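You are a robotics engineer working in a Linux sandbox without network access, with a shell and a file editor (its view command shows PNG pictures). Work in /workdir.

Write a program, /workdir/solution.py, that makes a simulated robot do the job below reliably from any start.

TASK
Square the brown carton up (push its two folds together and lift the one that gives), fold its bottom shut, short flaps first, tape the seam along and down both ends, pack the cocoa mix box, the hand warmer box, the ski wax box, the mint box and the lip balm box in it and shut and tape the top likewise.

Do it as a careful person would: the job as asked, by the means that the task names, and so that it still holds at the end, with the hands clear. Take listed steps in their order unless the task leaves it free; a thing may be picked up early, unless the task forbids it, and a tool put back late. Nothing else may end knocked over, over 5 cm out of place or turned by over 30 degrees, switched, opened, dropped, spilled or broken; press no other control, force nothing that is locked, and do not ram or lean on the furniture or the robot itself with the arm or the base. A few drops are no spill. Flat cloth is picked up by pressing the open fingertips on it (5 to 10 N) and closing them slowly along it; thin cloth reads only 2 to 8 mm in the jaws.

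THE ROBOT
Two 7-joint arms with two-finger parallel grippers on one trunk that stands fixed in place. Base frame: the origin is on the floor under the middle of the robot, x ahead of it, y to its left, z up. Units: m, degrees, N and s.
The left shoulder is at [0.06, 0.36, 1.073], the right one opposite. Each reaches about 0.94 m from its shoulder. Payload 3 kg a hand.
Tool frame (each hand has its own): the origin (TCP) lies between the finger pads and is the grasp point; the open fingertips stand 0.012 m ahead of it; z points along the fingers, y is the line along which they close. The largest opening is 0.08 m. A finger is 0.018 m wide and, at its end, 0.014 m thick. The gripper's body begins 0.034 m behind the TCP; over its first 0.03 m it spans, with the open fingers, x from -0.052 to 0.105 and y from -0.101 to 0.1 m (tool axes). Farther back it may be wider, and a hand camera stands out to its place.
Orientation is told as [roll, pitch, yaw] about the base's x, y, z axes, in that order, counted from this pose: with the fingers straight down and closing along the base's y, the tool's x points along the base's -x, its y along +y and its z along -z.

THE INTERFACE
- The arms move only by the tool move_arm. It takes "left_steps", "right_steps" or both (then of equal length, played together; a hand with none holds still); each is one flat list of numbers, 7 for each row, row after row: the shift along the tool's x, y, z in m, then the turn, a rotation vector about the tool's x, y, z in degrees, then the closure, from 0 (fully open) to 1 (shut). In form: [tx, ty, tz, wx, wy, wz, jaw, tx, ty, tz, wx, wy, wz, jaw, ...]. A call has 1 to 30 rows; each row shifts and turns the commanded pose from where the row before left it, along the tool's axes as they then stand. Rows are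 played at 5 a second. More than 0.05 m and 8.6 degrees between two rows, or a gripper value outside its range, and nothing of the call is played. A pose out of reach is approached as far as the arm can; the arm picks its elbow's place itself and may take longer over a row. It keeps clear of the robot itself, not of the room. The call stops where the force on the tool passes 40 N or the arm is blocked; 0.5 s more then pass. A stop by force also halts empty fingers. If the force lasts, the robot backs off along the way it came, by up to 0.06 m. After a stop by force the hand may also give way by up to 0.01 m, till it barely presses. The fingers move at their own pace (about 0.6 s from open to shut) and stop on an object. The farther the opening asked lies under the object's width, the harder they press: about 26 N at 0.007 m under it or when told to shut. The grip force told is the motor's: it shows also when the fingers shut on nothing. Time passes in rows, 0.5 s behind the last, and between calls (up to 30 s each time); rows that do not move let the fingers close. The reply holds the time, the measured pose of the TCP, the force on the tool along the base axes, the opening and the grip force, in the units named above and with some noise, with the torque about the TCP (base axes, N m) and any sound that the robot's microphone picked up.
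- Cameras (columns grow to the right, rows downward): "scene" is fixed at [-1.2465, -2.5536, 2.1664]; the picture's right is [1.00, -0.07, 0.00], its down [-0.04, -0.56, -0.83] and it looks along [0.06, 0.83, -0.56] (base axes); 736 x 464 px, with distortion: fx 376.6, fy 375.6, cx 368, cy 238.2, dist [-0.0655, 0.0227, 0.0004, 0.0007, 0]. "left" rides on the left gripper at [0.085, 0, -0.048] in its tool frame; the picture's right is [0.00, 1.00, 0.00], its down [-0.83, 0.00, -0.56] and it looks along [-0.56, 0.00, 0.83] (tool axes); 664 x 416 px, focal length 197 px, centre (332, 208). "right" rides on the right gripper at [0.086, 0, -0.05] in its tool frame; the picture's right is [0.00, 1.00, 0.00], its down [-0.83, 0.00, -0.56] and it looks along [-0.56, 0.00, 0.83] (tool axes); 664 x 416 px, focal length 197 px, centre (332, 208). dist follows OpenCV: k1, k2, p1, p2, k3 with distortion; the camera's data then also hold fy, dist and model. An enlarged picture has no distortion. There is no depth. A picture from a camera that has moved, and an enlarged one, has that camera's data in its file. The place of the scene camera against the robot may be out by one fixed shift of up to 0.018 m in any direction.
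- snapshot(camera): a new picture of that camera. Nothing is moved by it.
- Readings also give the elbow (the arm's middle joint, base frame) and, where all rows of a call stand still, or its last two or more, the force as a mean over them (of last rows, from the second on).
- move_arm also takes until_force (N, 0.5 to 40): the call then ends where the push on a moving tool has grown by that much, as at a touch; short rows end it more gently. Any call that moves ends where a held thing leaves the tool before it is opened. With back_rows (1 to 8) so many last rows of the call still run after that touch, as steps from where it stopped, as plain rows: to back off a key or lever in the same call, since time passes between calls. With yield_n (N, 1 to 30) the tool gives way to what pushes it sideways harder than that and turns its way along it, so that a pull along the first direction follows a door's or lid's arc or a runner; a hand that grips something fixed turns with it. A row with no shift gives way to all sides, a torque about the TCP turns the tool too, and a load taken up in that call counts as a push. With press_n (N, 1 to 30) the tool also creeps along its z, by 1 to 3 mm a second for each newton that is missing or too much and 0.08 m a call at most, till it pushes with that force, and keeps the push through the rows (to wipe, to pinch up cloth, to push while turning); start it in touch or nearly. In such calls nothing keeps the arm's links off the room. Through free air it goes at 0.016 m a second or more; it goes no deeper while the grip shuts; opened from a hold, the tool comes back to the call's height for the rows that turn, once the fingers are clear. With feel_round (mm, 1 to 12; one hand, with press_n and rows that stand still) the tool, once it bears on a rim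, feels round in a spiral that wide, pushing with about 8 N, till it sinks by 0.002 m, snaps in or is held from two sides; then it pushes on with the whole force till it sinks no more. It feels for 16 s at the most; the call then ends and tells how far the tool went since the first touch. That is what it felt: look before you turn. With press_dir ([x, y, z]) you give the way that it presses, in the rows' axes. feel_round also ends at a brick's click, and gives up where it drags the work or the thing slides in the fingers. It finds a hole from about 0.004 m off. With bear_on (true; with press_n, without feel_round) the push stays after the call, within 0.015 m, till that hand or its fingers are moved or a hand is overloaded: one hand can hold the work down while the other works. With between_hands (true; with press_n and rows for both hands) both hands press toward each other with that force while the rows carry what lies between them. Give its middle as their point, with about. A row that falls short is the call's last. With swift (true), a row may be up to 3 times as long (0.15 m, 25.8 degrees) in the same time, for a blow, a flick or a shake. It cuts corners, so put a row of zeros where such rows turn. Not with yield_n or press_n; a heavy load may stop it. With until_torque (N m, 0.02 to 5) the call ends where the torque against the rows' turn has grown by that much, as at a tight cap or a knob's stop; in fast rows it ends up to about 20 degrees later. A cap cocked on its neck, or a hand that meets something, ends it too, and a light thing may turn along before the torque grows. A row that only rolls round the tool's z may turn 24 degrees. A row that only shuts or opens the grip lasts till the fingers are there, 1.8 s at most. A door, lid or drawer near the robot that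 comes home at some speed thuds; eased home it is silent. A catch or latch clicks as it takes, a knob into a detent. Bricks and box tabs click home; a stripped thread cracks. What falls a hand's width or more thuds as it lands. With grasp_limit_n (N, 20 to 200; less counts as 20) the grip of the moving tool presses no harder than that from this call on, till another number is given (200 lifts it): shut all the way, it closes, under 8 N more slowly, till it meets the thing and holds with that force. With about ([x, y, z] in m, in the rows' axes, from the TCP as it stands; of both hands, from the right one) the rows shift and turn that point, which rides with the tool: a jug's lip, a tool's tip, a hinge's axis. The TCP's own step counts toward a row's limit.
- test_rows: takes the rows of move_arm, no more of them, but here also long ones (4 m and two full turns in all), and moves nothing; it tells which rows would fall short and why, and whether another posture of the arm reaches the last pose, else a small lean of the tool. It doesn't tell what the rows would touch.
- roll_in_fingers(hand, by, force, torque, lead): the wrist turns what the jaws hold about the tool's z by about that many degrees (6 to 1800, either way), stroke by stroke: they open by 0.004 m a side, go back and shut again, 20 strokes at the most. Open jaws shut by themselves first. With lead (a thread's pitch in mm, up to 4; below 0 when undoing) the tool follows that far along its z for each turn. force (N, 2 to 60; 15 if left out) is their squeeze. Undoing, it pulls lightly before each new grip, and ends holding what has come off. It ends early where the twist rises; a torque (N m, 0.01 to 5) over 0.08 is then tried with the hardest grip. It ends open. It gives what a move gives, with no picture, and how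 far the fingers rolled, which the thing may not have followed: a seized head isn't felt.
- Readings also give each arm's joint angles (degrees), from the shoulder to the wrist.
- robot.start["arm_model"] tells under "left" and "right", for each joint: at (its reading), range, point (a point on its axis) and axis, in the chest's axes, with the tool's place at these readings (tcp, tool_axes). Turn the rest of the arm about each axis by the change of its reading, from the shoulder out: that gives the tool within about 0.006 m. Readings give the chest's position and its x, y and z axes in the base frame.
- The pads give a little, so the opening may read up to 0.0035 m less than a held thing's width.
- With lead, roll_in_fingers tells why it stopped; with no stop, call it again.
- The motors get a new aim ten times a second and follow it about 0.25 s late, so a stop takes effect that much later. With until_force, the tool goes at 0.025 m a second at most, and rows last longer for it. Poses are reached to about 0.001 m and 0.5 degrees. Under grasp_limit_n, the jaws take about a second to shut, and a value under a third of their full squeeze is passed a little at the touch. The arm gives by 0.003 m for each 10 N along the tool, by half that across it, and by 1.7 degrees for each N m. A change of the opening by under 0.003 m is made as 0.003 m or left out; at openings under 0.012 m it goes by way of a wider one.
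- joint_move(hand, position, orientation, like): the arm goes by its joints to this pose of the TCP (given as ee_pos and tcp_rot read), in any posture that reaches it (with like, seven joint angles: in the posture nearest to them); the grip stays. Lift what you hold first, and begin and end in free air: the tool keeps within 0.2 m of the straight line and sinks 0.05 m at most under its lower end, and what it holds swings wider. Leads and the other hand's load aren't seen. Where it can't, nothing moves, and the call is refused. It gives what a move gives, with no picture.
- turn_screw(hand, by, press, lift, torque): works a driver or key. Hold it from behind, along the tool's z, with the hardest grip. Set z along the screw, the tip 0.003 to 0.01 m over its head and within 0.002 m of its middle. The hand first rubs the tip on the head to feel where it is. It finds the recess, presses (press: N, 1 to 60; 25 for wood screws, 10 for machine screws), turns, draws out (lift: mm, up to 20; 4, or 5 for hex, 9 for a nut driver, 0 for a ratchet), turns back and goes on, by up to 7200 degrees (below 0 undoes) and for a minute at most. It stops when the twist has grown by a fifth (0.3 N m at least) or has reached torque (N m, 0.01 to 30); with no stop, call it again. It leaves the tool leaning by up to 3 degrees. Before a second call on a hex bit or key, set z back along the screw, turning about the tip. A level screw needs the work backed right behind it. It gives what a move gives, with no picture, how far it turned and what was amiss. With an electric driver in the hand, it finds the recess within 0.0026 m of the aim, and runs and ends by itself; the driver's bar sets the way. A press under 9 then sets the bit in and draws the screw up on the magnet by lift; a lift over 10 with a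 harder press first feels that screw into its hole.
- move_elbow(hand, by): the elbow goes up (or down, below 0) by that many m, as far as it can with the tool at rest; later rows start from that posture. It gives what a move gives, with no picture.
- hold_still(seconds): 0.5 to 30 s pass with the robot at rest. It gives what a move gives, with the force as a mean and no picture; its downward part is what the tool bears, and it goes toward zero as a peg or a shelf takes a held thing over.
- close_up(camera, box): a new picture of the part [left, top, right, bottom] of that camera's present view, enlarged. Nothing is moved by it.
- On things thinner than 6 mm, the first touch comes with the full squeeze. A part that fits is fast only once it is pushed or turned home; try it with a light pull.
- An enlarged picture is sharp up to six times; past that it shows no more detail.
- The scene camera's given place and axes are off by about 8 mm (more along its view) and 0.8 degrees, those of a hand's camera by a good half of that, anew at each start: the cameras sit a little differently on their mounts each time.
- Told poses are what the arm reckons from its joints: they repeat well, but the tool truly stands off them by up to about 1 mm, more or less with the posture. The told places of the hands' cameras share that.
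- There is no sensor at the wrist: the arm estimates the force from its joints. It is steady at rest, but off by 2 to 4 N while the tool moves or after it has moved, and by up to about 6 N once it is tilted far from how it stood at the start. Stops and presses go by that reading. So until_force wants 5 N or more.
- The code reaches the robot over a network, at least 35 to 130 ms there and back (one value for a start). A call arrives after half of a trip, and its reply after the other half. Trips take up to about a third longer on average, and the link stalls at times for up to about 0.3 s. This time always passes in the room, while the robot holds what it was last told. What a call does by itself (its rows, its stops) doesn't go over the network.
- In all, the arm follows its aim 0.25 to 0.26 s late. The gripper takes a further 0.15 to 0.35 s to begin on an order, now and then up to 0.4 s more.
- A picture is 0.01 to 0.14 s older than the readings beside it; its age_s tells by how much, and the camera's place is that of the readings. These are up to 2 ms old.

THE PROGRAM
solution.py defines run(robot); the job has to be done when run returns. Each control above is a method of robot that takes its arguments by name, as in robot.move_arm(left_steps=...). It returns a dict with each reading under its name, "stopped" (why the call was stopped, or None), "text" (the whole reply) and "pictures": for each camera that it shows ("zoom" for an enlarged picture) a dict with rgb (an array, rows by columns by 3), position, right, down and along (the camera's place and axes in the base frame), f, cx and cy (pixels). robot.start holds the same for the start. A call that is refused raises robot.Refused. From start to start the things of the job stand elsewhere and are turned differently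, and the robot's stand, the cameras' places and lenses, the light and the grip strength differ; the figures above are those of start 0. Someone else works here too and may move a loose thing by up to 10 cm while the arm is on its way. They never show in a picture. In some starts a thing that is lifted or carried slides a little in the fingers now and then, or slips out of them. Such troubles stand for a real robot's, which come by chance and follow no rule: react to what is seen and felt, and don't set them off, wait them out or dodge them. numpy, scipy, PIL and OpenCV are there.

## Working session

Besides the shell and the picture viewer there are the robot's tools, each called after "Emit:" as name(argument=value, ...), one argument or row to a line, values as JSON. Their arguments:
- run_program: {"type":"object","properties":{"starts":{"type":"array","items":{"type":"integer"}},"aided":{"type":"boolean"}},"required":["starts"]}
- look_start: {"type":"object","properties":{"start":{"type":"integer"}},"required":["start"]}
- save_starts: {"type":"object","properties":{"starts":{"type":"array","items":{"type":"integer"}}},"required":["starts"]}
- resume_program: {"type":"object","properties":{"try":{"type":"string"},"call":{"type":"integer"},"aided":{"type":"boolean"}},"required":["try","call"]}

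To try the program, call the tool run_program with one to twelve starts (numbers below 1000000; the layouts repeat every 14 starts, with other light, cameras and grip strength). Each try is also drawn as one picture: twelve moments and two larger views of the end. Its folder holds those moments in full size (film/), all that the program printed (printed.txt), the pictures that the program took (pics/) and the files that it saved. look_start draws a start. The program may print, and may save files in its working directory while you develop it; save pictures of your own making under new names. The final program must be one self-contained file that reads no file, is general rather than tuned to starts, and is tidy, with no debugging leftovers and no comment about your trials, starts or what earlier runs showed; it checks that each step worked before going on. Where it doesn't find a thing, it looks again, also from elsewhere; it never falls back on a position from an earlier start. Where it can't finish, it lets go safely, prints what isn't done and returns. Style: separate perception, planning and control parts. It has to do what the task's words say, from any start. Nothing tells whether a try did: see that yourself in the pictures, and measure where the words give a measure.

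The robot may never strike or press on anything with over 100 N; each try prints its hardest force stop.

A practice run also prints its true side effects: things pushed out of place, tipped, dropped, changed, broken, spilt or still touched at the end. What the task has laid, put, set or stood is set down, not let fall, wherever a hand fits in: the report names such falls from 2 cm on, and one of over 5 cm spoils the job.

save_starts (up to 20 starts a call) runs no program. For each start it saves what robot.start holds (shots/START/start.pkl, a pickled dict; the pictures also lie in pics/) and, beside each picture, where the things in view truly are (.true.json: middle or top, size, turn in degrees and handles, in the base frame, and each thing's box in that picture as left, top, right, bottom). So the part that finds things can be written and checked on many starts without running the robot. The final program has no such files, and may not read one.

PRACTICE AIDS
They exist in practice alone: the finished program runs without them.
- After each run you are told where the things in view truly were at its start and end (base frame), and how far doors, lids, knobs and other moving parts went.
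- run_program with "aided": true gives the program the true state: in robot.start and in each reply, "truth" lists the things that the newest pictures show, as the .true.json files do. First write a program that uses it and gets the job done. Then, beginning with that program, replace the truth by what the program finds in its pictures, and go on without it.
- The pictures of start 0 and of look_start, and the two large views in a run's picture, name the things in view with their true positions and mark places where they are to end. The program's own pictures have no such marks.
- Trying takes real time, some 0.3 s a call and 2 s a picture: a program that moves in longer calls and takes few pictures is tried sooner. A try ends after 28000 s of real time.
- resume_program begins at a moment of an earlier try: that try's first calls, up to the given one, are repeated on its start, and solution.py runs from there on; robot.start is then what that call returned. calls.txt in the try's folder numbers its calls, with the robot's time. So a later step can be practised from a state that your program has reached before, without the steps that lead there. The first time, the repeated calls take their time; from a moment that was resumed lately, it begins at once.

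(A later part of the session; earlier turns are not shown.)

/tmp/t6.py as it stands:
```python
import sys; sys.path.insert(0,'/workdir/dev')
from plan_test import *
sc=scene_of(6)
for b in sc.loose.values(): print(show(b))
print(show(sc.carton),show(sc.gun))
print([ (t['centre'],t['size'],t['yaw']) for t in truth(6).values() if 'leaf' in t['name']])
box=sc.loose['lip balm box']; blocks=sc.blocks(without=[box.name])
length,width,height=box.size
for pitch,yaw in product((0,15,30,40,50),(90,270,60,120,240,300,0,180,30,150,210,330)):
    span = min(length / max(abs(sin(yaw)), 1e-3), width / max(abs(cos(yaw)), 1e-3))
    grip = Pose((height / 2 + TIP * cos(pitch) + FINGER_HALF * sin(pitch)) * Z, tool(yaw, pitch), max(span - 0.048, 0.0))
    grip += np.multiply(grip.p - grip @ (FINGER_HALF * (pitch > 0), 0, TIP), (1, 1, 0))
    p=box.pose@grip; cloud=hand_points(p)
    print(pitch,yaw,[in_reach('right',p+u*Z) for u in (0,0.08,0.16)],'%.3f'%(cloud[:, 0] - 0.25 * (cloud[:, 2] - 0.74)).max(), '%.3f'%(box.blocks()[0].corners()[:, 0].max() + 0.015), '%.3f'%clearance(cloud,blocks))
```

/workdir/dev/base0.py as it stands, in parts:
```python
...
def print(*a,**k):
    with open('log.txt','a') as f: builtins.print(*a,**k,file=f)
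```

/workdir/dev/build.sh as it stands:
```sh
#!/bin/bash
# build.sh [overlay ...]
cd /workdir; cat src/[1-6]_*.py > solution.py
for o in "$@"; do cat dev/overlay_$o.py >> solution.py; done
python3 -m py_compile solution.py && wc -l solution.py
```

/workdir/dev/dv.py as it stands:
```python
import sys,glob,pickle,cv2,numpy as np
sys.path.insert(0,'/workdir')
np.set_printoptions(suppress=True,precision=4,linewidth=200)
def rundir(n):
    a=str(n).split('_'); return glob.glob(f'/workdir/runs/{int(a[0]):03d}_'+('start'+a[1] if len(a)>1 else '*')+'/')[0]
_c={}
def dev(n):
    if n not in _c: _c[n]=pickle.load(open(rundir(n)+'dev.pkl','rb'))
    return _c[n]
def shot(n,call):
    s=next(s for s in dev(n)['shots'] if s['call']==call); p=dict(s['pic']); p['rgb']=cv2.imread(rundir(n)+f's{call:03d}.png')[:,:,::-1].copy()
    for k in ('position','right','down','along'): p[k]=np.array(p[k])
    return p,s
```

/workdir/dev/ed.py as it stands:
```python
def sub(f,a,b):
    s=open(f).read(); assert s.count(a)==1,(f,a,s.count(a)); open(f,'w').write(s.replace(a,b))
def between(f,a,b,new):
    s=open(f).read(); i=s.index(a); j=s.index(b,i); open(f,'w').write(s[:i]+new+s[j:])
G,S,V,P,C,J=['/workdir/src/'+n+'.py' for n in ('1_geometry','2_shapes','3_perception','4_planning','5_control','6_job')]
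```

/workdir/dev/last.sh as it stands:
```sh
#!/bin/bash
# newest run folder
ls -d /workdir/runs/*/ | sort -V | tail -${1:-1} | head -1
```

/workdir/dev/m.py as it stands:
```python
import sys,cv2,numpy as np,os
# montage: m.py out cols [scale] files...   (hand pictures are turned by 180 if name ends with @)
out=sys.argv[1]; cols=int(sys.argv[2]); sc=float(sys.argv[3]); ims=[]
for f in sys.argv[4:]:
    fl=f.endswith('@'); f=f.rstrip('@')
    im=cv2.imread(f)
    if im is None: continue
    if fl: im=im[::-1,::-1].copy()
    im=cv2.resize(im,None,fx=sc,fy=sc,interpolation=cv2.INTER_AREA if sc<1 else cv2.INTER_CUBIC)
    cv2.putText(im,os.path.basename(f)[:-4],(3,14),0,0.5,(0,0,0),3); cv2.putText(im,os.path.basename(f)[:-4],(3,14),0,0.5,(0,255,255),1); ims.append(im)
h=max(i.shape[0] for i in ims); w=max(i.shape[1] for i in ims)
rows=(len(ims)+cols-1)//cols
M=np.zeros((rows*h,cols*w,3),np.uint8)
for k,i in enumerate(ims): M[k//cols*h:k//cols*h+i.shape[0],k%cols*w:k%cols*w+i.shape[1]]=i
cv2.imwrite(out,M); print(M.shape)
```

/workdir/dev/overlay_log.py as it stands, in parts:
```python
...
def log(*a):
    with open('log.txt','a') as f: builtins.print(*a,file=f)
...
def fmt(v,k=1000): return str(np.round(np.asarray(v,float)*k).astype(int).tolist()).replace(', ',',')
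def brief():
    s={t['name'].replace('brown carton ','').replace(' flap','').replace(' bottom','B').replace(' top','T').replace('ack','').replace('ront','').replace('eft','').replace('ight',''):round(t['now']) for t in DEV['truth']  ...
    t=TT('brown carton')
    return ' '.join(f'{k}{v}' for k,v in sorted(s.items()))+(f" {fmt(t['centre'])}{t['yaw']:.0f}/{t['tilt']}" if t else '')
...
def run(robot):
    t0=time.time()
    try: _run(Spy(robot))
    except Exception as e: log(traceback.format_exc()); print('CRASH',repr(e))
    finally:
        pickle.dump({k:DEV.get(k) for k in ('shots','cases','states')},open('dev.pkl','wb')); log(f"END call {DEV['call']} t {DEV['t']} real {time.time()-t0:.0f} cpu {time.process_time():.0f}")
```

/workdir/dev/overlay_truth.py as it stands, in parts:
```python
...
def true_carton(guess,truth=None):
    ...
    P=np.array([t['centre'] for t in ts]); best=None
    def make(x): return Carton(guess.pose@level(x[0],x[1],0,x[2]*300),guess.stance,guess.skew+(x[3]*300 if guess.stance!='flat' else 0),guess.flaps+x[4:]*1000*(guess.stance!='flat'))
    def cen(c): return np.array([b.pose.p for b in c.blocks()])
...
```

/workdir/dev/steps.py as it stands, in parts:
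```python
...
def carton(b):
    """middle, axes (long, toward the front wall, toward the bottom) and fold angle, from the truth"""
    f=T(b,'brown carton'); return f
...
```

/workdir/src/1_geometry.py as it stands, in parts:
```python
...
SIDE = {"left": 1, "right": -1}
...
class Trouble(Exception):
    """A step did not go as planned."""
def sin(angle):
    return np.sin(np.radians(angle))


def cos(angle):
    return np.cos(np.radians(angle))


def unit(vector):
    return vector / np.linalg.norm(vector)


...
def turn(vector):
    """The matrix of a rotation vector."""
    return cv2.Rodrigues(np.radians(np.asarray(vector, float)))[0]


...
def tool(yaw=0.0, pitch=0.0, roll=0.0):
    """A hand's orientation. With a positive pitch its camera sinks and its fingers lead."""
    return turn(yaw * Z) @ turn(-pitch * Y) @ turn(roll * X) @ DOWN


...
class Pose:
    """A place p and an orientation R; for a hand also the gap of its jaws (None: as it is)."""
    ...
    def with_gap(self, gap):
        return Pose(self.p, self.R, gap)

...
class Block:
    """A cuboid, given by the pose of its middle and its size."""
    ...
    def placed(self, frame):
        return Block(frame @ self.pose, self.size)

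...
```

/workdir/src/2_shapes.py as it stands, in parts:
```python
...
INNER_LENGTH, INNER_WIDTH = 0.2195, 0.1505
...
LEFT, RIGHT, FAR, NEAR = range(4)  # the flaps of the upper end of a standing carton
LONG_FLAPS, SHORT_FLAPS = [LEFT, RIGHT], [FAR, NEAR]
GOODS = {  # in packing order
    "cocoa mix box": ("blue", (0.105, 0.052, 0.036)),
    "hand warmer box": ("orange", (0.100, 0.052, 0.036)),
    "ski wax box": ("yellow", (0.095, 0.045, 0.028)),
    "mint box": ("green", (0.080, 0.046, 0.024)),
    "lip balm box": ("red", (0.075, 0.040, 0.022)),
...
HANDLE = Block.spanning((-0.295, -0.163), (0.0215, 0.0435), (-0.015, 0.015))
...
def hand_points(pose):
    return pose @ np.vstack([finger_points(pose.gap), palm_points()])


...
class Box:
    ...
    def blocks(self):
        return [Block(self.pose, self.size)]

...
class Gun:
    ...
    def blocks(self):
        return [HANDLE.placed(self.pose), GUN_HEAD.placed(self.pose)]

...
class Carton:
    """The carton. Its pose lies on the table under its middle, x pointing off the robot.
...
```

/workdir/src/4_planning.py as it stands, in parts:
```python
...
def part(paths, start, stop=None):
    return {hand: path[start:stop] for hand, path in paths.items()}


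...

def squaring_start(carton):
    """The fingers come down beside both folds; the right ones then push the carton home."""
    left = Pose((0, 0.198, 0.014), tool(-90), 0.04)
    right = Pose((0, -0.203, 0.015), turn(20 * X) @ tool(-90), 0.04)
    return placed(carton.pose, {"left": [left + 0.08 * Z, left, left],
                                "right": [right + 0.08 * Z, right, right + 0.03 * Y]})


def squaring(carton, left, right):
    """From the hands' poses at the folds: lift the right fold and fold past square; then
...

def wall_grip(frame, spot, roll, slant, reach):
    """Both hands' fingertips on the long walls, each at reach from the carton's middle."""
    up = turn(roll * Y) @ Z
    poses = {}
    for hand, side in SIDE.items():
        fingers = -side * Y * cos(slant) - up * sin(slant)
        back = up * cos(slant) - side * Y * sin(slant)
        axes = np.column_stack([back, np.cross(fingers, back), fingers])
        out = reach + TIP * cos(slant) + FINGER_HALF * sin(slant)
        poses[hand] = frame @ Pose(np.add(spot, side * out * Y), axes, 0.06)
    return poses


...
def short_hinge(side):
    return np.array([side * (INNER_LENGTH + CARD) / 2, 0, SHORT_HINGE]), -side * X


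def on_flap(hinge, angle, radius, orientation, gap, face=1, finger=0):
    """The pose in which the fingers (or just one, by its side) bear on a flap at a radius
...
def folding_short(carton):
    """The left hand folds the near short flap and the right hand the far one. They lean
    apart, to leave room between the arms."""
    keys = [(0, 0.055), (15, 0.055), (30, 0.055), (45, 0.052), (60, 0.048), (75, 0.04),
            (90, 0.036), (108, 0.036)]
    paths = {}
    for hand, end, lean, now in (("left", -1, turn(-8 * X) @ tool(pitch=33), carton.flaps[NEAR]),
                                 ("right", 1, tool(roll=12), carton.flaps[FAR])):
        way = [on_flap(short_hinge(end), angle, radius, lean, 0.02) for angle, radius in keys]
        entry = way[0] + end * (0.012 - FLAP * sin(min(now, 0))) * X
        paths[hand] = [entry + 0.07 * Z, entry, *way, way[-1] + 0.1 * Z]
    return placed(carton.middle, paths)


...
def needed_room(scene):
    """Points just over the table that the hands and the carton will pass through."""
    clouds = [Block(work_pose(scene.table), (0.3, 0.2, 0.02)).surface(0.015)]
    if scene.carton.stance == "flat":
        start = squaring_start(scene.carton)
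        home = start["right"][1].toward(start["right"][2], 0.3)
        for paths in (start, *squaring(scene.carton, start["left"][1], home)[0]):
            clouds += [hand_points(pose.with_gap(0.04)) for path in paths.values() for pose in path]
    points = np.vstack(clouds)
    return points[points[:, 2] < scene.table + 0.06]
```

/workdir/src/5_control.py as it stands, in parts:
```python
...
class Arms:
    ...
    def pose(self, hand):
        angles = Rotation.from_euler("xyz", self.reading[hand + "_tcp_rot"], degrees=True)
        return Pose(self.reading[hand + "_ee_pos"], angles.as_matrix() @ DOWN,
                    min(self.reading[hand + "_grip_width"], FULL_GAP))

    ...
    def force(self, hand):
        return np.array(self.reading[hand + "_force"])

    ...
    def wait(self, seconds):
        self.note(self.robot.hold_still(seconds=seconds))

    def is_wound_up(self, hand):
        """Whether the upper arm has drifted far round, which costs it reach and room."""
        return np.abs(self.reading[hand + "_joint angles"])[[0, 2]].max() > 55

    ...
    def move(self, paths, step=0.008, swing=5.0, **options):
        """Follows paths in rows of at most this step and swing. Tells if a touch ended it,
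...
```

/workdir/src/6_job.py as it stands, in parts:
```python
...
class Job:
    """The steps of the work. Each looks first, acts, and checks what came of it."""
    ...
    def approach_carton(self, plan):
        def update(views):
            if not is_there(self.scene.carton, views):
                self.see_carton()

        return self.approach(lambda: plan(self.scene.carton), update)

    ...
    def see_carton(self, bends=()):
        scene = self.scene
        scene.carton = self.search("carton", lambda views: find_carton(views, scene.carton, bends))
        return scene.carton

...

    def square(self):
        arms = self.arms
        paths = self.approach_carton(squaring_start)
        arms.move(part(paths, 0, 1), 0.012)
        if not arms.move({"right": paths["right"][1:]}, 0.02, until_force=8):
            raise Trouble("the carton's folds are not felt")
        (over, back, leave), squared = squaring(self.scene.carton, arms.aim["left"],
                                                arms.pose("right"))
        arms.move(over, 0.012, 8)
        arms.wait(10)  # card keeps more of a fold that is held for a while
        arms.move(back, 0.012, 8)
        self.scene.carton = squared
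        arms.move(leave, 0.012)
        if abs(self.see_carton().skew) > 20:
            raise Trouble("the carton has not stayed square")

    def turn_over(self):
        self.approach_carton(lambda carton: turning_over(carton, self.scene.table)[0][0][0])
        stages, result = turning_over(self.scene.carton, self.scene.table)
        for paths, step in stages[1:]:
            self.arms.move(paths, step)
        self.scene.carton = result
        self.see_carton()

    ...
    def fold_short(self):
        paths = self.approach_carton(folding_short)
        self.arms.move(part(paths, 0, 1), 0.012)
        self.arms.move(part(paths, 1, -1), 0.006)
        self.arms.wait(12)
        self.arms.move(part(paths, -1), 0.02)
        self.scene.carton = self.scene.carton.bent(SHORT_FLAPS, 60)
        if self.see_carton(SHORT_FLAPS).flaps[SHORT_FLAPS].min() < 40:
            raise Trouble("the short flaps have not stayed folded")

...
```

```bash
cd /workdir; awk '/== fold the short bottom/{f=1} /TROUBLE fold the long/{if(f)exit} f' runs/057_start3/log.txt | cut -c1-175; echo ---; awk '/== square/{f=1} /TROUBLE square/{if(f)exit} f' runs/057_start2/log.txt | cut -c1-190; echo ---; grep -B5 "not in the fingers" runs/057_start3/log.txt | cut -c1-120;  echo ---; grep -B3 -A3 "left the tool" runs/057_start9/log.txt | cut -c1-130 | head -24
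```

```text
== fold the short bottom flaps (call 99, t 200.9)
  100 t203.9 approach>travel l[526,-26,1048]F[-2,0,1]w20 r[793,-99,1050]F[0,0,2]w20 bB-75 fB-73 [681,11,866]165/90
   see there: True 
  103 t205.0 approach_carton>approach l[526,-27,1048]F[-2,0,1]w20 r[793,-99,1050]F[-1,0,2]w20 bB-75 fB-73 [681,11,866]165/90
  104 t206.8 attempt>fold_short l[525,-27,978]F[0,1,2]w20 r[794,-100,981]F[1,0,1]w20 bB-75 fB-73 [681,11,866]165/90
  105 t212.0 attempt>fold_short l[584,-41,939]F[-4,4,30]w20 r[733,-83,937]F[-6,0,23]w20 bB-75 fB-73 l wall82 lB78 rB78 [686,15,866]165/90
  106 t224.6 fold_short>wait  bB-75 fB-73 l wall83 lB80 rB80 [686,15,866]165/90
  107 t226.2 attempt>fold_short l[584,-41,1022]F[0,-1,2]w20 r[734,-84,1023]F[0,-2,0]w20 bB-75 fB-73 l wall81 lB46 rB46 [689,13,866]164/90
  108 t228.6 search>travel l[615,115,1091]F[1,0,0]w80 r[570,-224,1090]F[-1,-1,0]w80 bB-75 fB-73 l wall81 lB46 rB46 [689,13,866]164/90
   see carton: standing[656,-56,740] yaw-16.2 skew-9.3 [-71,-74,46,46,3,0,0,0]  MOVED 0.009 2
== fold the long bottom flaps (call 110, t 228.6)
  111 t231.0 park>travel l[559,280,1080]F[1,-1,-1]w80 bB-75 fB-73 l wall81 lB46 rB46 [689,13,866]164/90
  112 t234.6 approach>travel r[650,-75,999]F[-1,-1,1]w80 bB-75 fB-73 l wall81 lB46 rB46 [689,13,866]164/90
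   see there: True 
  114 t235.5 approach_carton>approach r[650,-76,999]F[-1,-1,0]w80 bB-75 fB-73 l wall81 lB46 rB46 [689,13,866]164/90
  115 t238.3 attempt>fold_long r[651,-75,927]F[0,-1,6]w78 bB-74 fB-72 l wall88 rB61 [666,29,866]164/90
  116 t240.9 fold_long>travel l[715,145,972]F[0,0,-1]w0 bB-74 fB-72 l wall88 lB92 rB61 [666,29,866]164/90
  117 t247.5 attempt>fold_long l[687,49,980]F[0,3,-3]w0 bB-74 bT-2 fB-7 l wall88 lB93 rB61 [665,30,870]164/91
  118 t251.6 attempt>fold_long l[672,-11,940]F[2,10,14]w0 bB-74 fB9 fT-4 l wall87 lB92 rB58 [648,-19,866]166/90
  119 t254.8 attempt>fold_long r[608,-220,1023]F[0,0,2]w80 bB-74 fB-11 l wall86 lB55 rB46 [638,-34,866]169/90
  120 t258.9 fold_long>travel r[597,-257,964]F[-1,0,-2]w0 bB-74 fB-11 l wall86 lB55 rB46 [638,-34,866]169/90
  121 t265.5 attempt>fold_long r[624,-172,984]F[-9,-15,11]w0 bB-51 l wall92 lB54 rB46 [645,-15,868]164/91
  122 t267.6 attempt>fold_long r[633,-149,991]F[0,-5,4]w10 bB-44 fB3 lB54 rB46 [654,-3,868]164/91 stops so far: 1, the hardest at 50 N stopped in row 8 (right hand): the force
---
== square the carton up (call 59, t 100.3)
  60 t106.8 approach>travel l[746,120,833]F[2,3,-2]w40 r[720,-280,836]F[1,0,0]w40  [739,-3,742]-94/0
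   see there: True 
  63 t107.7 approach_carton>approach l[746,120,833]F[2,2,-2]w40 r[720,-280,836]F[1,0,0]w40  [739,-3,742]-94/0
  64 t109.7 attempt>square l[745,119,753]F[1,1,-2]w40 r[720,-280,756]F[0,0,0]w40  [739,-3,742]-94/0
  65 t111.3 attempt>square r[721,-268,757]F[1,-1,-2]w40  [739,5,742]-94/0 stopped in row 2 (right hand): the force on the tool changed by as much as was asked; the commanded pose now lies on
  66 t116.1 attempt>square l[747,126,753]F[1,5,-2]w40 r[726,-214,867]F[1,-2,-1]w40 l wall48 [740,6,743]-94/0 stops so far: 1, the hardest at 40 N stopped in row 22 (left hand): the force on 
---
  21 t40.5 shift>take_box r[772,-265,760]F[1,-1,1]w68  [679,67,742]-81/0
  22 t41.9 take_box>grip r[772,-265,760]F[1,-1,1]w0  [679,67,742]-81/0
  23 t43.0 is_holding>wait   [679,67,742]-81/0
  24 t44.6 let_go>grip r[772,-265,760]F[1,-1,1]w80  [679,67,742]-81/0
  25 t46.0 take_hold>let_go r[772,-264,819]F[1,-1,2]w80  [679,67,742]-81/0
TROUBLE make room for the carton the mint box is not in the fingers
---
  29 t60.7 take_box>grip l[850,303,772]F[0,0,2]w53  [717,17,742]-93/0
  30 t61.8 is_holding>wait   [717,17,742]-93/0
  31 t63.3 take_box>take_hold l[850,304,822]F[0,0,-1]w53  [717,17,742]-93/0
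  32 t67.4 lay_box_down>travel l[814,325,826]F[1,-2,0]w25  [717,17,742]-93/0 stopped in row 15 (left hand): the held thing left th
TROUBLE make room for the carton stopped in row 15 (left hand): the held thing left the tool; the commanded pose is now the measur
== recover (call 32)
  33 t68.5 is_holding>wait   [717,17,742]-93/0
  34 t69.8 _logged_recover>recover l[814,325,846]F[0,-1,0]w0  [717,17,742]-93/0
--
  45 t83.2 shift>take_box l[783,202,763]F[-1,0,0]w68  [717,17,742]-93/0
  46 t85.1 take_box>grip l[783,202,763]F[-1,0,0]w44  [717,17,742]-93/0
  47 t86.2 is_holding>wait   [717,17,742]-93/0
  48 t87.7 take_box>take_hold l[783,203,813]F[0,-1,-1]w38  [717,17,742]-93/0 stopped in row 5 (left hand): the held thing left the
TROUBLE make room for the carton stopped in row 5 (left hand): the held thing left the tool; the commanded pose is now the measure
== recover (call 48)
  49 t88.7 is_holding>wait   [717,17,742]-93/0
  50 t90.0 _logged_recover>recover l[783,203,833]F[1,-1,-1]w0  [717,17,742]-93/0
```

```bash
cd /workdir; sed -i 's/for rl,rr,pl,pr in .*/for rl,rr,pl,pr in ((0,0,30,0),(0,0,38,0),(0,0,42,0),(0,0,46,0),(0,0,42,-6),(0,0,42,8)):/' dev/t6.py; python3 dev/t6.py; for r in 057_start3 057_start1 057_start9 051_start6; do awk '/== square/{f=1} /== stand/{if(f)exit} f' runs/$r/log.txt | grep "attempt>square\|tape>square" | head -4 | cut -c1-125; done
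cat > dev/overlay_exp.py <<'EOF'


def exp_square(self):
    arms=self.arms
    paths=self.approach_carton(squaring_start)
    arms.move(part(paths,0,1),0.012)
    arms.move({"right":paths["right"][1:]},0.02,until_force=8)
    (over,back,leave),squared=squaring(self.scene.carton,arms.aim["left"],arms.pose("right"))
    log('PROBE aim',fmt(arms.aim['left'].p),fmt(arms.aim['right'].p))
    for k in range(len(over['left'])):
        try: arms.move({h:[p[k]]*3 for h,p in over.items()},0.012,8)
        except Trouble: raise SystemExit
        log('PROBE',k,fmt(arms.force('left'),1),fmt(arms.force('right'),1),'dl',fmt(arms.pose('left').p-arms.aim['left'].p),'dr',fmt(arms.pose('right').p-arms.aim['right'].p),brief())
    raise SystemExit
Job.square=exp_square
EOF
python3 - <<'EOF'
import sys; sys.path.insert(0,'dev')
from ed import *
sub('dev/overlay_log.py',"    except Exception as e:","    except SystemExit: pass\n    except Exception as e:")
EOF
dev/build.sh log truth exp && python3 dev/resume.py 57_2 59
```

```text
0 0 30 186(31) 169(31) 160(21) 166(21) 169(21) | 217(31) 191(31) 173(31) 175(31) 175(31) | 209(31) 185(31) 170(31) 173(31) 174(31) clear [15, 25]
0 0 38 203(31) 190(21) 182(31) 188(31) 191(31) | 234(31) 210(31) 195(31) 196(31) 196(31) | 226(31) 205(31) 192(31) 194(31) 195(31) clear [13, 25]
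0 0 42 211(31) 200(31) 193(31) 198(31) 201(31) | 241(31) 220(31) 205(31) 206(31) 206(31) | 234(31) 215(31) 202(31) 204(31) 205(31) clear [12, 25]
0 0 46 220(31) 210(31) 204(31) 208(31) 211(31) | 249(31) 228(31) 215(31) 215(31) 215(31) | 242(31) 224(31) 212(31) 213(31) 214(31) clear [11, 25]
0 0 42 218(31) 208(31) 203(31) 209(31) 212(31) | 237(31) 225(31) 214(31) 216(31) 217(31) | 232(31) 221(31) 212(31) 215(31) 216(31) clear [12, 23]
0 0 42 200(31) 186(31) 177(31) 181(31) 183(31) | 235(31) 207(31) 189(31) 189(31) 188(31) | 228(31) 202(31) 186(31) 187(31) 187(31) clear [12, 20]
  64 t110.4 attempt>square l[659,189,755]F[0,0,0]w40 r[724,-208,756]F[-1,0,3]w40  [679,67,742]-81/0
  65 t112.0 attempt>square r[722,-194,755]F[0,-2,2]w40  [678,74,742]-81/0 stopped in row 2 (right hand): the force on the too
  66 t118.6 attempt>square l[660,184,824]F[-1,2,-1]w40 r[710,-118,883]F[2,-3,4]w40 l wall81 [679,69,779]-81/20
  67 t122.0 attempt>square l[670,125,909]F[-1,5,-1]w40 r[700,-59,899]F[1,-4,0]w40 l wall135 [684,38,824]-81/48
  70 t119.9 attempt>square l[736,35,754]F[0,0,2]w40 r[662,-360,755]F[0,1,2]w40  [712,-87,742]-101/0
  71 t121.6 attempt>square r[664,-346,755]F[0,1,1]w40  [716,-78,742]-101/0 stopped in row 2 (right hand): the force on the to
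  72 t128.2 attempt>square l[736,30,823]F[3,3,-1]w40 r[680,-270,882]F[1,-4,4]w40 l wall80 [715,-83,779]-101/20
  73 t131.6 attempt>square l[726,-29,908]F[0,6,-1]w40 r[690,-211,899]F[-1,-4,1]w40 l wall135 [709,-115,823]-101/48
  89 t157.8 attempt>square l[725,140,754]F[0,-1,0]w40 r[702,-260,755]F[0,-2,3]w40  [717,17,742]-93/0
  90 t159.3 attempt>square r[703,-248,755]F[1,-2,2]w40  [717,24,742]-93/0 stopped in row 2 (right hand): the force on the too
  91 t165.8 attempt>square l[725,135,823]F[1,3,0]w40 r[708,-170,882]F[0,-5,5]w40 l wall81 [717,19,779]-93/20
  92 t169.2 attempt>square l[722,76,908]F[0,3,0]w40 r[711,-110,899]F[1,-3,3]w40 l wall135 [716,-12,824]-93/48
  55 t98.5 attempt>square l[746,199,755]F[-1,-1,2]w40 r[635,-187,756]F[-1,0,1]w40  [712,80,742]-106/0
  56 t100.1 attempt>square r[639,-173,756]F[0,0,0]w40  [714,89,742]-106/0 stopped in row 2 (right hand): the force on the too
  57 t106.7 attempt>square l[745,196,824]F[0,1,-1]w40 r[661,-98,883]F[-2,-3,2]w40 l wall81 [712,84,779]-106/20
  58 t110.1 attempt>square l[729,139,909]F[-1,0,-2]w40 r[678,-41,900]F[-1,-4,-2]w40 l wall135 [703,54,824]-107/48
1693 solution.py
/workdir/runs/057_start2/ 59 square the carton up
```

Emit:
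resume_program(
  try="057_start2",
  call=59,
  aided=true,
)

```text
start 2: the program ran to its end; ended at 150 s after 38 calls; force stops 0; side effects: parcel is still touched; parcel right is still touched; parcel back is still touched; parcel left is still touched; picture: runs/058_start2/film.png
truly, at the start (base frame, m): cocoa mix box middle [0.808, 0.173, 0.758], turned 16.0 degrees; brown carton inside top [0.694, 0.0, 0.818], turned -94.0 degrees; hand warmer box middle [0.797, 0.358, 0.758], turned 83.0 degrees; ski wax box middle [0.679, 0.274, 0.754], turned 168.0 degrees; mint box middle [0.651, -0.325, 0.752], turned 24.0 degrees; lip balm box middle [0.774, -0.324, 0.751], turned 139.0 degrees; brown carton back bottom flap middle [0.64, -0.147, 0.751], turned to 0.0 degrees (shut 90.0, open 0.0); brown carton back wall middle [0.729, -0.153, 0.751], turned to 178.0 degrees (shut 90.0, open 0.0); brown carton left bottom flap middle [0.656, 0.038, 0.748], turned to 0.0 degrees (shut 90.0, open 0.0); brown carton front bottom flap middle [0.65, 0.003, 0.742], turned to 0.0 degrees (shut 90.0, open 0.0); brown carton back top flap middle [0.818, -0.158, 0.751], turned to 0.0 degrees (shut 90.0, open 0.0); brown carton left wall middle [0.741, 0.032, 0.748], turned to 2.0 degrees (shut 90.0, open 0.0); red tape gun middle [0.834, -0.473, 0.769], turned -12.0 degrees
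truly, at the end (base frame, m): brown carton middle [0.738, -0.033, 0.824], turned -94.0 degrees; cocoa mix box middle [0.867, 0.186, 0.758], turned -30.0 degrees; hand warmer box middle [0.797, 0.358, 0.758], turned 83.0 degrees; ski wax box middle [0.679, 0.274, 0.754], turned 168.0 degrees; mint box middle [0.639, -0.324, 0.752], turned -90.0 degrees; lip balm box middle [0.766, -0.35, 0.751], turned -180.0 degrees; brown carton left wall middle [0.742, 0.039, 0.981], turned to 135.0 degrees (shut 90.0, open 0.0); brown carton left top flap middle [0.827, 0.034, 0.981], turned to 0.0 degrees (shut 90.0, open 0.0); brown carton left bottom flap middle [0.657, 0.044, 0.981], turned to 0.0 degrees (shut 90.0, open 0.0); brown carton back wall middle [0.737, -0.041, 0.976], turned to 45.0 degrees (shut 90.0, open 0.0); brown carton right bottom flap middle [0.648, -0.108, 0.819], turned to -0.0 degrees (shut 90.0, open 0.0); brown carton back bottom flap middle [0.648, -0.036, 0.976], turned to 0.0 degrees (shut 90.0, open 0.0); brown carton back top flap middle [0.826, -0.047, 0.976], turned to 0.0 degrees (shut 90.0, open 0.0); brown carton front top flap middle [0.826, -0.038, 0.824], turned to 0.0 degrees (shut 90.0, open 0.0); brown carton front bottom flap middle [0.649, -0.027, 0.824], turned to 0.0 degrees (shut 90.0, open 0.0); leaflet middle [1.005, -0.141, 0.873], turned -102.0 degrees
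truly, parts that move: brown carton back bottom flap turns from 90 (shut) to 0 (open) degrees: 0 at the start, 0 to 0 on the way, 0 at the end; brown carton back wall turns from 90 (shut) to 0 (open) degrees: 178 at the start, 45 to 178 on the way, 45 at the end; brown carton left bottom flap turns from 90 (shut) to 0 (open) degrees: 0 at the start, 0 to 0 on the way, 0 at the end; brown carton front bottom flap turns from 90 (shut) to 0 (open) degrees: 0 at the start, 0 to 0 on the way, 0 at the end; brown carton back top flap turns from 90 (shut) to 0 (open) degrees: 0 at the start, 0 to 0 on the way, 0 at the end; brown carton left wall turns from 90 (shut) to 0 (open) degrees: 2 at the start, 2 to 135 on the way, 135 at the end; brown carton left top flap turns from 90 (shut) to 0 (open) degrees: 0 at the start, 0 to 0 on the way, 0 at the end; brown carton front top flap turns from 90 (shut) to 0 (open) degrees: 0 at the start, 0 to 0 on the way, 0 at the end
```

```bash
cd /workdir; grep "PROBE\|stopped" $(dev/last.sh)log.txt | cut -c1-150
```

```text
  65 t111.2 attempt>exp_square r[722,-267,756]F[0,0,0]w40  [739,6,742]-93/0 stopped in row 2 (right hand): the force on the tool changed by as much as
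PROBE aim [747,124,754] [722,-267,756]
PROBE 0 [4,7,1] [-1,-4,0] dl [0,2,0] dr [0,-3,0]  [739,6,742]-93/0
PROBE 1 [5,9,1] [-1,-5,0] dl [0,3,0] dr [0,-4,1]  [739,7,742]-93/0
PROBE 2 [4,10,1] [-1,-8,1] dl [1,4,0] dr [-1,-5,0]  [740,6,742]-94/0
PROBE 3 [4,12,0] [-1,-10,1] dl [1,5,0] dr [0,-7,1]  [740,7,742]-94/0
PROBE 4 [4,12,1] [-1,-11,0] dl [1,6,0] dr [0,-7,0] l wall5 [740,7,742]-93/0
PROBE 5 [4,14,2] [-1,-12,-1] dl [1,6,0] dr [0,-7,1] l wall8 [740,7,742]-93/0
PROBE 6 [5,13,0] [0,-13,0] dl [1,7,0] dr [0,-8,1] l wall12 [740,6,742]-94/0
PROBE 7 [4,14,0] [-1,-11,-1] dl [1,7,-1] dr [0,-8,2] l wall15 [740,6,742]-94/0
PROBE 8 [5,14,1] [-2,-11,1] dl [1,7,-1] dr [0,-8,2] l wall19 [740,6,742]-94/0
PROBE 9 [4,16,-1] [-1,-15,1] dl [1,7,-1] dr [0,-7,2] l wall23 [740,6,742]-94/0
PROBE 10 [4,16,-1] [0,-14,1] dl [1,7,-1] dr [0,-8,3] l wall27 [740,6,742]-94/0
PROBE 11 [4,16,-1] [0,-12,3] dl [1,7,-1] dr [0,-8,3] l wall30 [740,6,742]-94/0
PROBE 12 [3,14,-1] [0,-12,5] dl [1,6,-1] dr [1,-7,4] l wall36 [740,6,742]-94/0
PROBE 13 [3,11,-2] [0,-8,6] dl [1,6,-2] dr [1,-6,4] l wall41 [740,5,742]-94/0
PROBE 14 [4,11,-2] [-1,-10,5] dl [1,5,-2] dr [1,-5,4] l wall46 [740,5,742]-94/0
PROBE 15 [4,11,-1] [0,-10,2] dl [1,5,-1] dr [0,-6,3] l wall50 [740,5,742]-93/0
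PROBE 16 [2,7,-4] [1,-7,5] dl [0,4,-1] dr [1,-4,4] l wall56 [739,4,748]-93/3
PROBE 17 [3,5,-2] [2,-5,3] dl [0,3,-1] dr [-1,-4,3] l wall61 [739,4,755]-93/7
PROBE 18 [1,3,-1] [0,-4,2] dl [0,2,0] dr [0,-3,2] l wall66 [739,3,761]-93/10
PROBE 19 [2,4,-2] [0,-4,1] dl [0,1,-1] dr [-1,-3,1] l wall70 [739,2,768]-93/14
PROBE 20 [2,4,-2] [0,-2,-1] dl [0,1,0] dr [-1,-2,1] l wall76 [739,1,773]-93/17
PROBE 21 [2,2,-2] [1,-4,1] dl [0,1,0] dr [-1,-2,1] l wall81 [739,-1,778]-93/19
PROBE 22 [3,4,-3] [2,-4,0] dl [0,1,0] dr [-1,-2,1] l wall86 [739,-3,783]-93/22
PROBE 23 [2,2,-2] [2,-2,-1] dl [0,1,0] dr [-1,-1,1]  [739,-5,788]-94/25
PROBE 24 [0,1,-2] [1,-2,0] dl [0,1,0] dr [-1,-2,1] l wall99 [738,-9,794]-93/29
PROBE 25 [3,2,-1] [0,-2,-1] dl [0,1,0] dr [-1,-1,1] l wall107 [738,-13,800]-94/32
PROBE 26 [4,1,-2] [0,-2,-2] dl [1,0,-1] dr [-1,-1,0] l wall115 [738,-17,806]-94/36
PROBE 27 [2,2,-2] [0,-2,-2] dl [1,0,0] dr [-1,-1,0] l wall122 [738,-22,812]-94/40
PROBE 28 [3,1,-3] [0,-3,-2] dl [0,0,0] dr [-2,-1,1] l wall126 [737,-25,815]-93/42
PROBE 29 [2,1,-3] [0,-1,0] dl [1,1,0] dr [-1,-1,1] l wall129 [738,-27,818]-94/44
PROBE 30 [2,2,-1] [0,-1,-2] dl [1,0,0] dr [-1,-1,0] l wall133 [737,-30,821]-94/46
PROBE 31 [3,2,-1] [-1,-4,-2] dl [1,1,0] dr [-1,-3,0] l wall135 [738,-33,824]-94/47
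```

```bash
cd /workdir; python3 - <<'EOF'
import sys; sys.path.insert(0,'dev')
from ed import *
between(P,'def squaring_start(carton):','def wall_grip(','''def at_folds(carton, opening, lift, left_tilt, right_tilt, play, shift=0.0):
    """Both hands' fingers at the two folds of the carton, with some play. It is opened by an
    angle, and its lower long wall is lifted about the crease that stays on the table."""
    crease = np.array([0, INNER_WIDTH / 2 * sin(carton.skew) - 0.109 + shift, 0.003])
    left = crease + 0.222 * (Y * cos(lift) + Z * sin(lift))
    right = crease + 0.151 * (Z * sin(opening - lift) - Y * cos(opening - lift))
    across = unit(left - right)
    left = Pose(left + play * across, turn(-left_tilt * X)) @ Pose((0, 0.012, 0.012), tool(-90))
    right = (Pose(right + (0.003 - play) * across, turn(right_tilt * X))
             @ Pose((0, -0.004, 0.0095), tool(-90)))
    return {"left": carton.pose @ left.with_gap(0.04), "right": carton.pose @ right.with_gap(0.04)}


def squaring(carton):
    """The stages: down beside the folds and push them together; lift the one that gives and
    fold past square; ease back to square; leave. Also gives the result."""
    def follow(keys):
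        keys = np.array(keys)
        steps = [at_folds(carton, *(a + (b - a) * k / 4))
                 for a, b in zip(keys, keys[1:]) for k in range(1, 5)]
        return {hand: [step[hand] for step in steps] for hand in SIDE}

    now, across = 90 - carton.skew, carton.pose.R @ Y
    beside, pushed = (at_folds(carton, now, 0, 0, 20, play) for play in (0.011, -0.003))
    keys = [(15, 0, 0, 20, -0.005), (30, 0, 0, 20, -0.005), (50, 0, 0, 15, -0.004),
            (70, 14, 15, 20, 0), (90, 25, 28, 22, 0), (120, 40, 35, 25, 0), (133, 48, 42, 32, 0)]
    together = {hand: [beside[hand] + 0.08 * Z, beside[hand], pushed[hand]] for hand in SIDE}
    over = follow([(now, 0, 0, 20, -0.003), *(key for key in keys if key[0] > now + 8)])
    back = follow([(133, 48, 42, 32, 0, 0), (133, 48, 42, 32, 0, 0.06), (120, 52, 32, 36, 0, 0.06),
                   (105, 58, 14, 42, 0, 0.06), (92, 66, 0, 48, 0, 0.06), (84, 74, 0, 54, 0, 0.06)])
    left, right = back["left"][-1], back["right"][-1]
    back["left"] += [left] * 8
    back["right"] += [right + -0.002 * k * across for k in range(1, 9)]
    leave = {"left": [left + 0.04 * across, left + 0.08 * across],
             "right": [right + (0.02 * Z - 0.04 * across), right + (0.12 * Z - 0.07 * across)]}
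    squared = Carton(carton.pose + across * (INNER_WIDTH / 2 * sin(carton.skew) - 0.1245), "lying")
    return (together, over, back, leave), squared


''')
between(P,'        start = squaring_start(scene.carton)','    points = np.vstack(clouds)','''        for paths in squaring(scene.carton)[0]:
            clouds += [hand_points(pose) for path in paths.values() for pose in path]
''')
sub(P,'''    for hand, end, lean, now in (("left", -1, turn(-8 * X) @ tool(pitch=33), carton.flaps[NEAR]),
                                 ("right", 1, tool(roll=12), carton.flaps[FAR])):
        way = [on_flap(short_hinge(end), angle, radius, lean, 0.02) for angle, radius in keys]''','''    for hand, end, pitch, now in (("left", -1, 41, carton.flaps[NEAR]),
                                  ("right", 1, 0, carton.flaps[FAR])):
        way = [on_flap(short_hinge(end), angle, radius, tool(pitch=pitch), 0.02)
               for angle, radius in keys]''')
sub(P,'''    """The left hand folds the near short flap and the right hand the far one. They lean
    apart, to leave room between the arms."""''','''    """The left hand, leaning back under the right arm, folds the near short flap, and the
    right hand the far one."""''')
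between(J,'    def square(self):','    def turn_over(self):','''    def square(self):
        arms = self.arms
        if self.scene.carton.stance == "flat":
            arms.move(self.approach_carton(lambda carton: part(squaring(carton)[0][0], 0, 2)), 0.012)
            (together, over, back, leave), squared = squaring(self.scene.carton)
            arms.move(part(together, 2), 0.002)
            arms.move(over, 0.012, 8)
            arms.wait(10)  # card keeps more of a fold that is held for a while
            arms.move(back, 0.012, 8)
            self.scene.carton = squared
            arms.move(leave, 0.012)
        if self.see_carton().stance != "lying" or abs(self.scene.carton.skew) > 20:
            raise Trouble("the carton has not stayed square")

''')
sub(J,'flaps[SHORT_FLAPS].min() < 40','flaps[SHORT_FLAPS].min() < 50')
sub(C,'.max() > 55','.max() > 40')
sub('dev/overlay_truth.py',"guess.skew+(x[3]*300 if guess.stance!='flat' else 0)","min(guess.skew+x[3]*300,88.0001+(guess.stance!='flat'))")
EOF
dev/build.sh log truth; python3 dev/mock.py 2>&1 | tail -3; for r in runs/051_start[1369] runs/057_start[139]; do grep "see carton" $r/log.txt | grep -v flat | head -4 | grep -o "skew[-0-9.]*" | tr '\n' ' '; echo; done; grep -h -B1 "== make room for the carton" runs/057_start2/log.txt | head -1 | cut -c1-150
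```

```text
1671 solution.py
  371 t0.0 park>travel l[560,280,1080]F[0,0,0]w80 r[560,-400,1080]F[0,0,0]w80  heard: rip, rip, rip, rip
END call 371 t 0.0 real 23 cpu 24
mock done
skew-17.0 skew1.6 skew0.2 skew-0.2 
skew-16.7 skew0.3 skew-0.1 skew-0.2 
skew-15.5 skew0.7 skew-0.6 skew-0.4 
skew-17.0 skew0.4 skew-0.5 skew-0.7 
skew-16.6 skew0.7 skew-0.1 skew-11.6 
skew-16.3 skew-0.5 skew-0.5 skew-9.3 
skew-15.3 skew0.5 skew-0.3 skew-10.4 
   see things: table 0.7403 flat[734,-78,740] yaw-3.7 skew88.0 [0,0,0,0,0,0,0,0]; tape gun[962,-552,769] yaw-12.0 tilt0; cocoa mix box[808,173,758] ya
```

```bash
cd /workdir; cat > dev/pv.py <<'EOF'
# offline access to recorded pictures and truth
import sys,glob,pickle,json,types,cv2,numpy as np
sys.path.insert(0,'/workdir/dev')
from dv import *
def load(parts=('1_geometry','2_shapes','3_perception','4_planning')):
    m=types.ModuleType('sol'); sys.modules['sol']=m
    exec(compile(''.join(open(f'/workdir/src/{n}.py').read() for n in parts),'src','exec'),m.__dict__); return m
def unplain(m,x):
    if isinstance(x,tuple) and x and isinstance(x[0],str):
        k=x[0]
        if k=='Pose': return m.Pose(*x[1:])
        if k in('Box','Gun','Carton','Scene'): return getattr(m,k)(*[unplain(m,v) for v in x[1:]])
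        if k=='View': return x[1]
    if isinstance(x,dict): return {k:unplain(m,v) for k,v in x.items()}
    if isinstance(x,list): return [unplain(m,v) for v in x]
    return x
RUNS=['50_0','51_6','51_9','51_1','51_3','57_2']
EOF
cat > dev/t7.py <<'EOF'
from pv import *
m=load(('1_geometry','2_shapes'))
def feats(rgb,white):
    c=(rgb+4.0)/white; c=c/c.max(-1,keepdims=True); h=cv2.cvtColor(c.astype(np.float32).reshape(-1,1,3),cv2.COLOR_RGB2HSV).reshape(-1,3); return (h[:,0]+60)%360-60,h[:,1],rgb.max(-1)
for r in RUNS:
    D=dev(r); case=[c for c in D['cases'] if c[0]=='things'][-1]; sc=unplain(m,case[3]); calls=unplain(m,case[1])
    for hand in('left','right'):
        S={}; W=[]
        for call in calls:
            p,s=shot(r,call)
            if s['hand']!=hand: continue
            def px(P):
                d=(P-p['position'])@np.c_[p['right'],p['down'],p['along']]; u=(d[:,:2]/d[:,2:]*p['f']+(p['cx'],p['cy'])).round().astype(int); ok=(d[:,2]>0.05)&(u[:,0]>0)&(u[:,0]<663)&(u[:,1]>0)&(u[:,1]<262); return p['rgb'][u[ok,1],u[ok,0]].astype(float)
            rng=np.random.default_rng(0); W.append(px(np.c_[rng.uniform(0.55,0.92,300),rng.uniform(-0.6,0.6,300),np.full(300,0.74)]))
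            things={m.GOODS[n][0]:b.blocks()[0] for n,b in sc.loose.items()}; things['handle']=m.HANDLE.placed(sc.gun.pose); things['brown']=m.Block(sc.carton.middle,(0.24,0.35,0.001)); things['roll']=m.Block(sc.gun.pose@m.Pose(m.ROLL_CENTRE+(0,0.046,0.02)),(0.02,0.004,0.004)); things['hub']=m.Block(sc.gun.pose@m.Pose(m.ROLL_CENTRE+(0,0,0.024)),(0.04,0.04,0.001))
            for k,b in things.items(): S.setdefault(k,[]).append(px(b.pose@(rng.uniform(-.4,.4,(200,3))*b.size)))
        W=np.vstack(W); w=np.median(W/W.mean(1,keepdims=True),0); out=f"{r} {hand[0]} w{np.round(w,2)} v{np.median(W):.0f}"
        for k,v in S.items():
            v=np.vstack(v)
            if len(v)<20: continue
            h,s,V=feats(v,w); ok=s>0.3; out+=f" {k[:3]} {np.percentile(h[ok],15):.0f}:{np.percentile(h[ok],85):.0f} s{np.median(s[ok])*100:.0f}"
        print(out)
EOF
python3 dev/t7.py; python3 dev/m.py v/a.png 3 0.7 runs/050_start0/s005.png runs/051_start6/s009.png runs/051_start9/s012.png runs/051_start1/s003.png runs/057_start2/s006.png runs/057_start2/s011.png shots/4/pics/*left.png shots/7/pics/*right.png shots/11/pics/*left.png
```

```text
50_0 l w[1.08 1.02 0.9 ] v124 blu 221:222 s67 ora 19:22 s71 yel 46:56 s70 gre 129:139 s57 red 1:5 s61 bro 31:33 s49 rol 3:4 s83 hub 4:28 s82
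50_0 r w[1.02 1.04 0.94] v121 blu 221:223 s55 ora 16:22 s58 yel 42:50 s59 gre 136:142 s60 red -0:3 s62 han 1:3 s83 bro 31:32 s49 rol 29:31 s79 hub 3:5 s76
51_6 l w[1.06 1.01 0.93] v101 blu 221:223 s72 ora 19:21 s80 yel 43:52 s70 gre 131:148 s60 red 0:4 s75 bro 30:33 s49 rol 30:32 s82 hub 2:4 s84
51_6 r w[1.07 1.   0.92] v100 blu 221:224 s59 ora 18:23 s55 yel 46:53 s47 gre 133:144 s57 red -1:3 s64 han 0:3 s81 bro 31:33 s48 rol 29:32 s81 hub 3:5 s79
51_9 l w[0.98 1.02 1.  ] v145 blu 221:225 s50 ora 20:24 s73 yel 47:52 s68 gre 136:142 s56 red -0:4 s65 bro 32:34 s47 rol 29:30 s81 hub 3:11 s80
51_9 r w[1.01 1.02 0.97] v143 blu 220:223 s65 ora 16:24 s60 yel 42:51 s64 gre 136:139 s57 red 0:3 s62 han 1:3 s82 bro 32:34 s47 rol 30:31 s71 hub 3:6 s71
51_1 l w[1.09 1.03 0.87] v103 blu 221:224 s70 ora 16:19 s76 yel 42:49 s78 gre 120:138 s61 red 1:6 s77 bro 30:32 s52 rol 24:29 s80 hub 2:5 s85
51_1 r w[1.01 1.04 0.94] v86 blu 221:224 s66 ora 15:18 s74 yel 40:48 s75 gre 133:138 s66 red 1:4 s61 han 2:3 s88 bro 30:31 s53 rol 27:29 s76 hub 3:3 s80
51_3 l w[1.06 1.01 0.93] v118 blu 221:223 s70 ora 18:21 s77 yel 45:52 s73 gre 133:145 s58 red 0:4 s68 han 0:2 s81 bro 31:33 s48 rol 29:30 s82 hub 2:4 s82
51_3 r w[1.03 1.02 0.95] v108 blu 221:226 s69 ora 14:22 s63 yel 40:51 s73 gre 136:141 s59 red -1:2 s74 han 0:4 s73 bro 31:32 s48 rol 28:29 s77 hub 3:6 s75
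57_2 l w[1.02 1.   0.98] v134 blu 220:222 s70 ora 19:21 s71 yel 44:53 s68 gre 133:140 s57 red 2:5 s63 han 2:3 s81 bro 30:33 s49 rol 28:30 s78 hub 3:4 s79
57_2 r w[1.05 1.01 0.94] v126 blu 220:223 s65 ora 16:21 s68 yel 41:50 s82 gre 135:139 s58 red 1:4 s67 han 0:3 s77 bro 31:33 s48 rol 27:31 s65 hub 4:10 s56
(873, 1395, 3)
```

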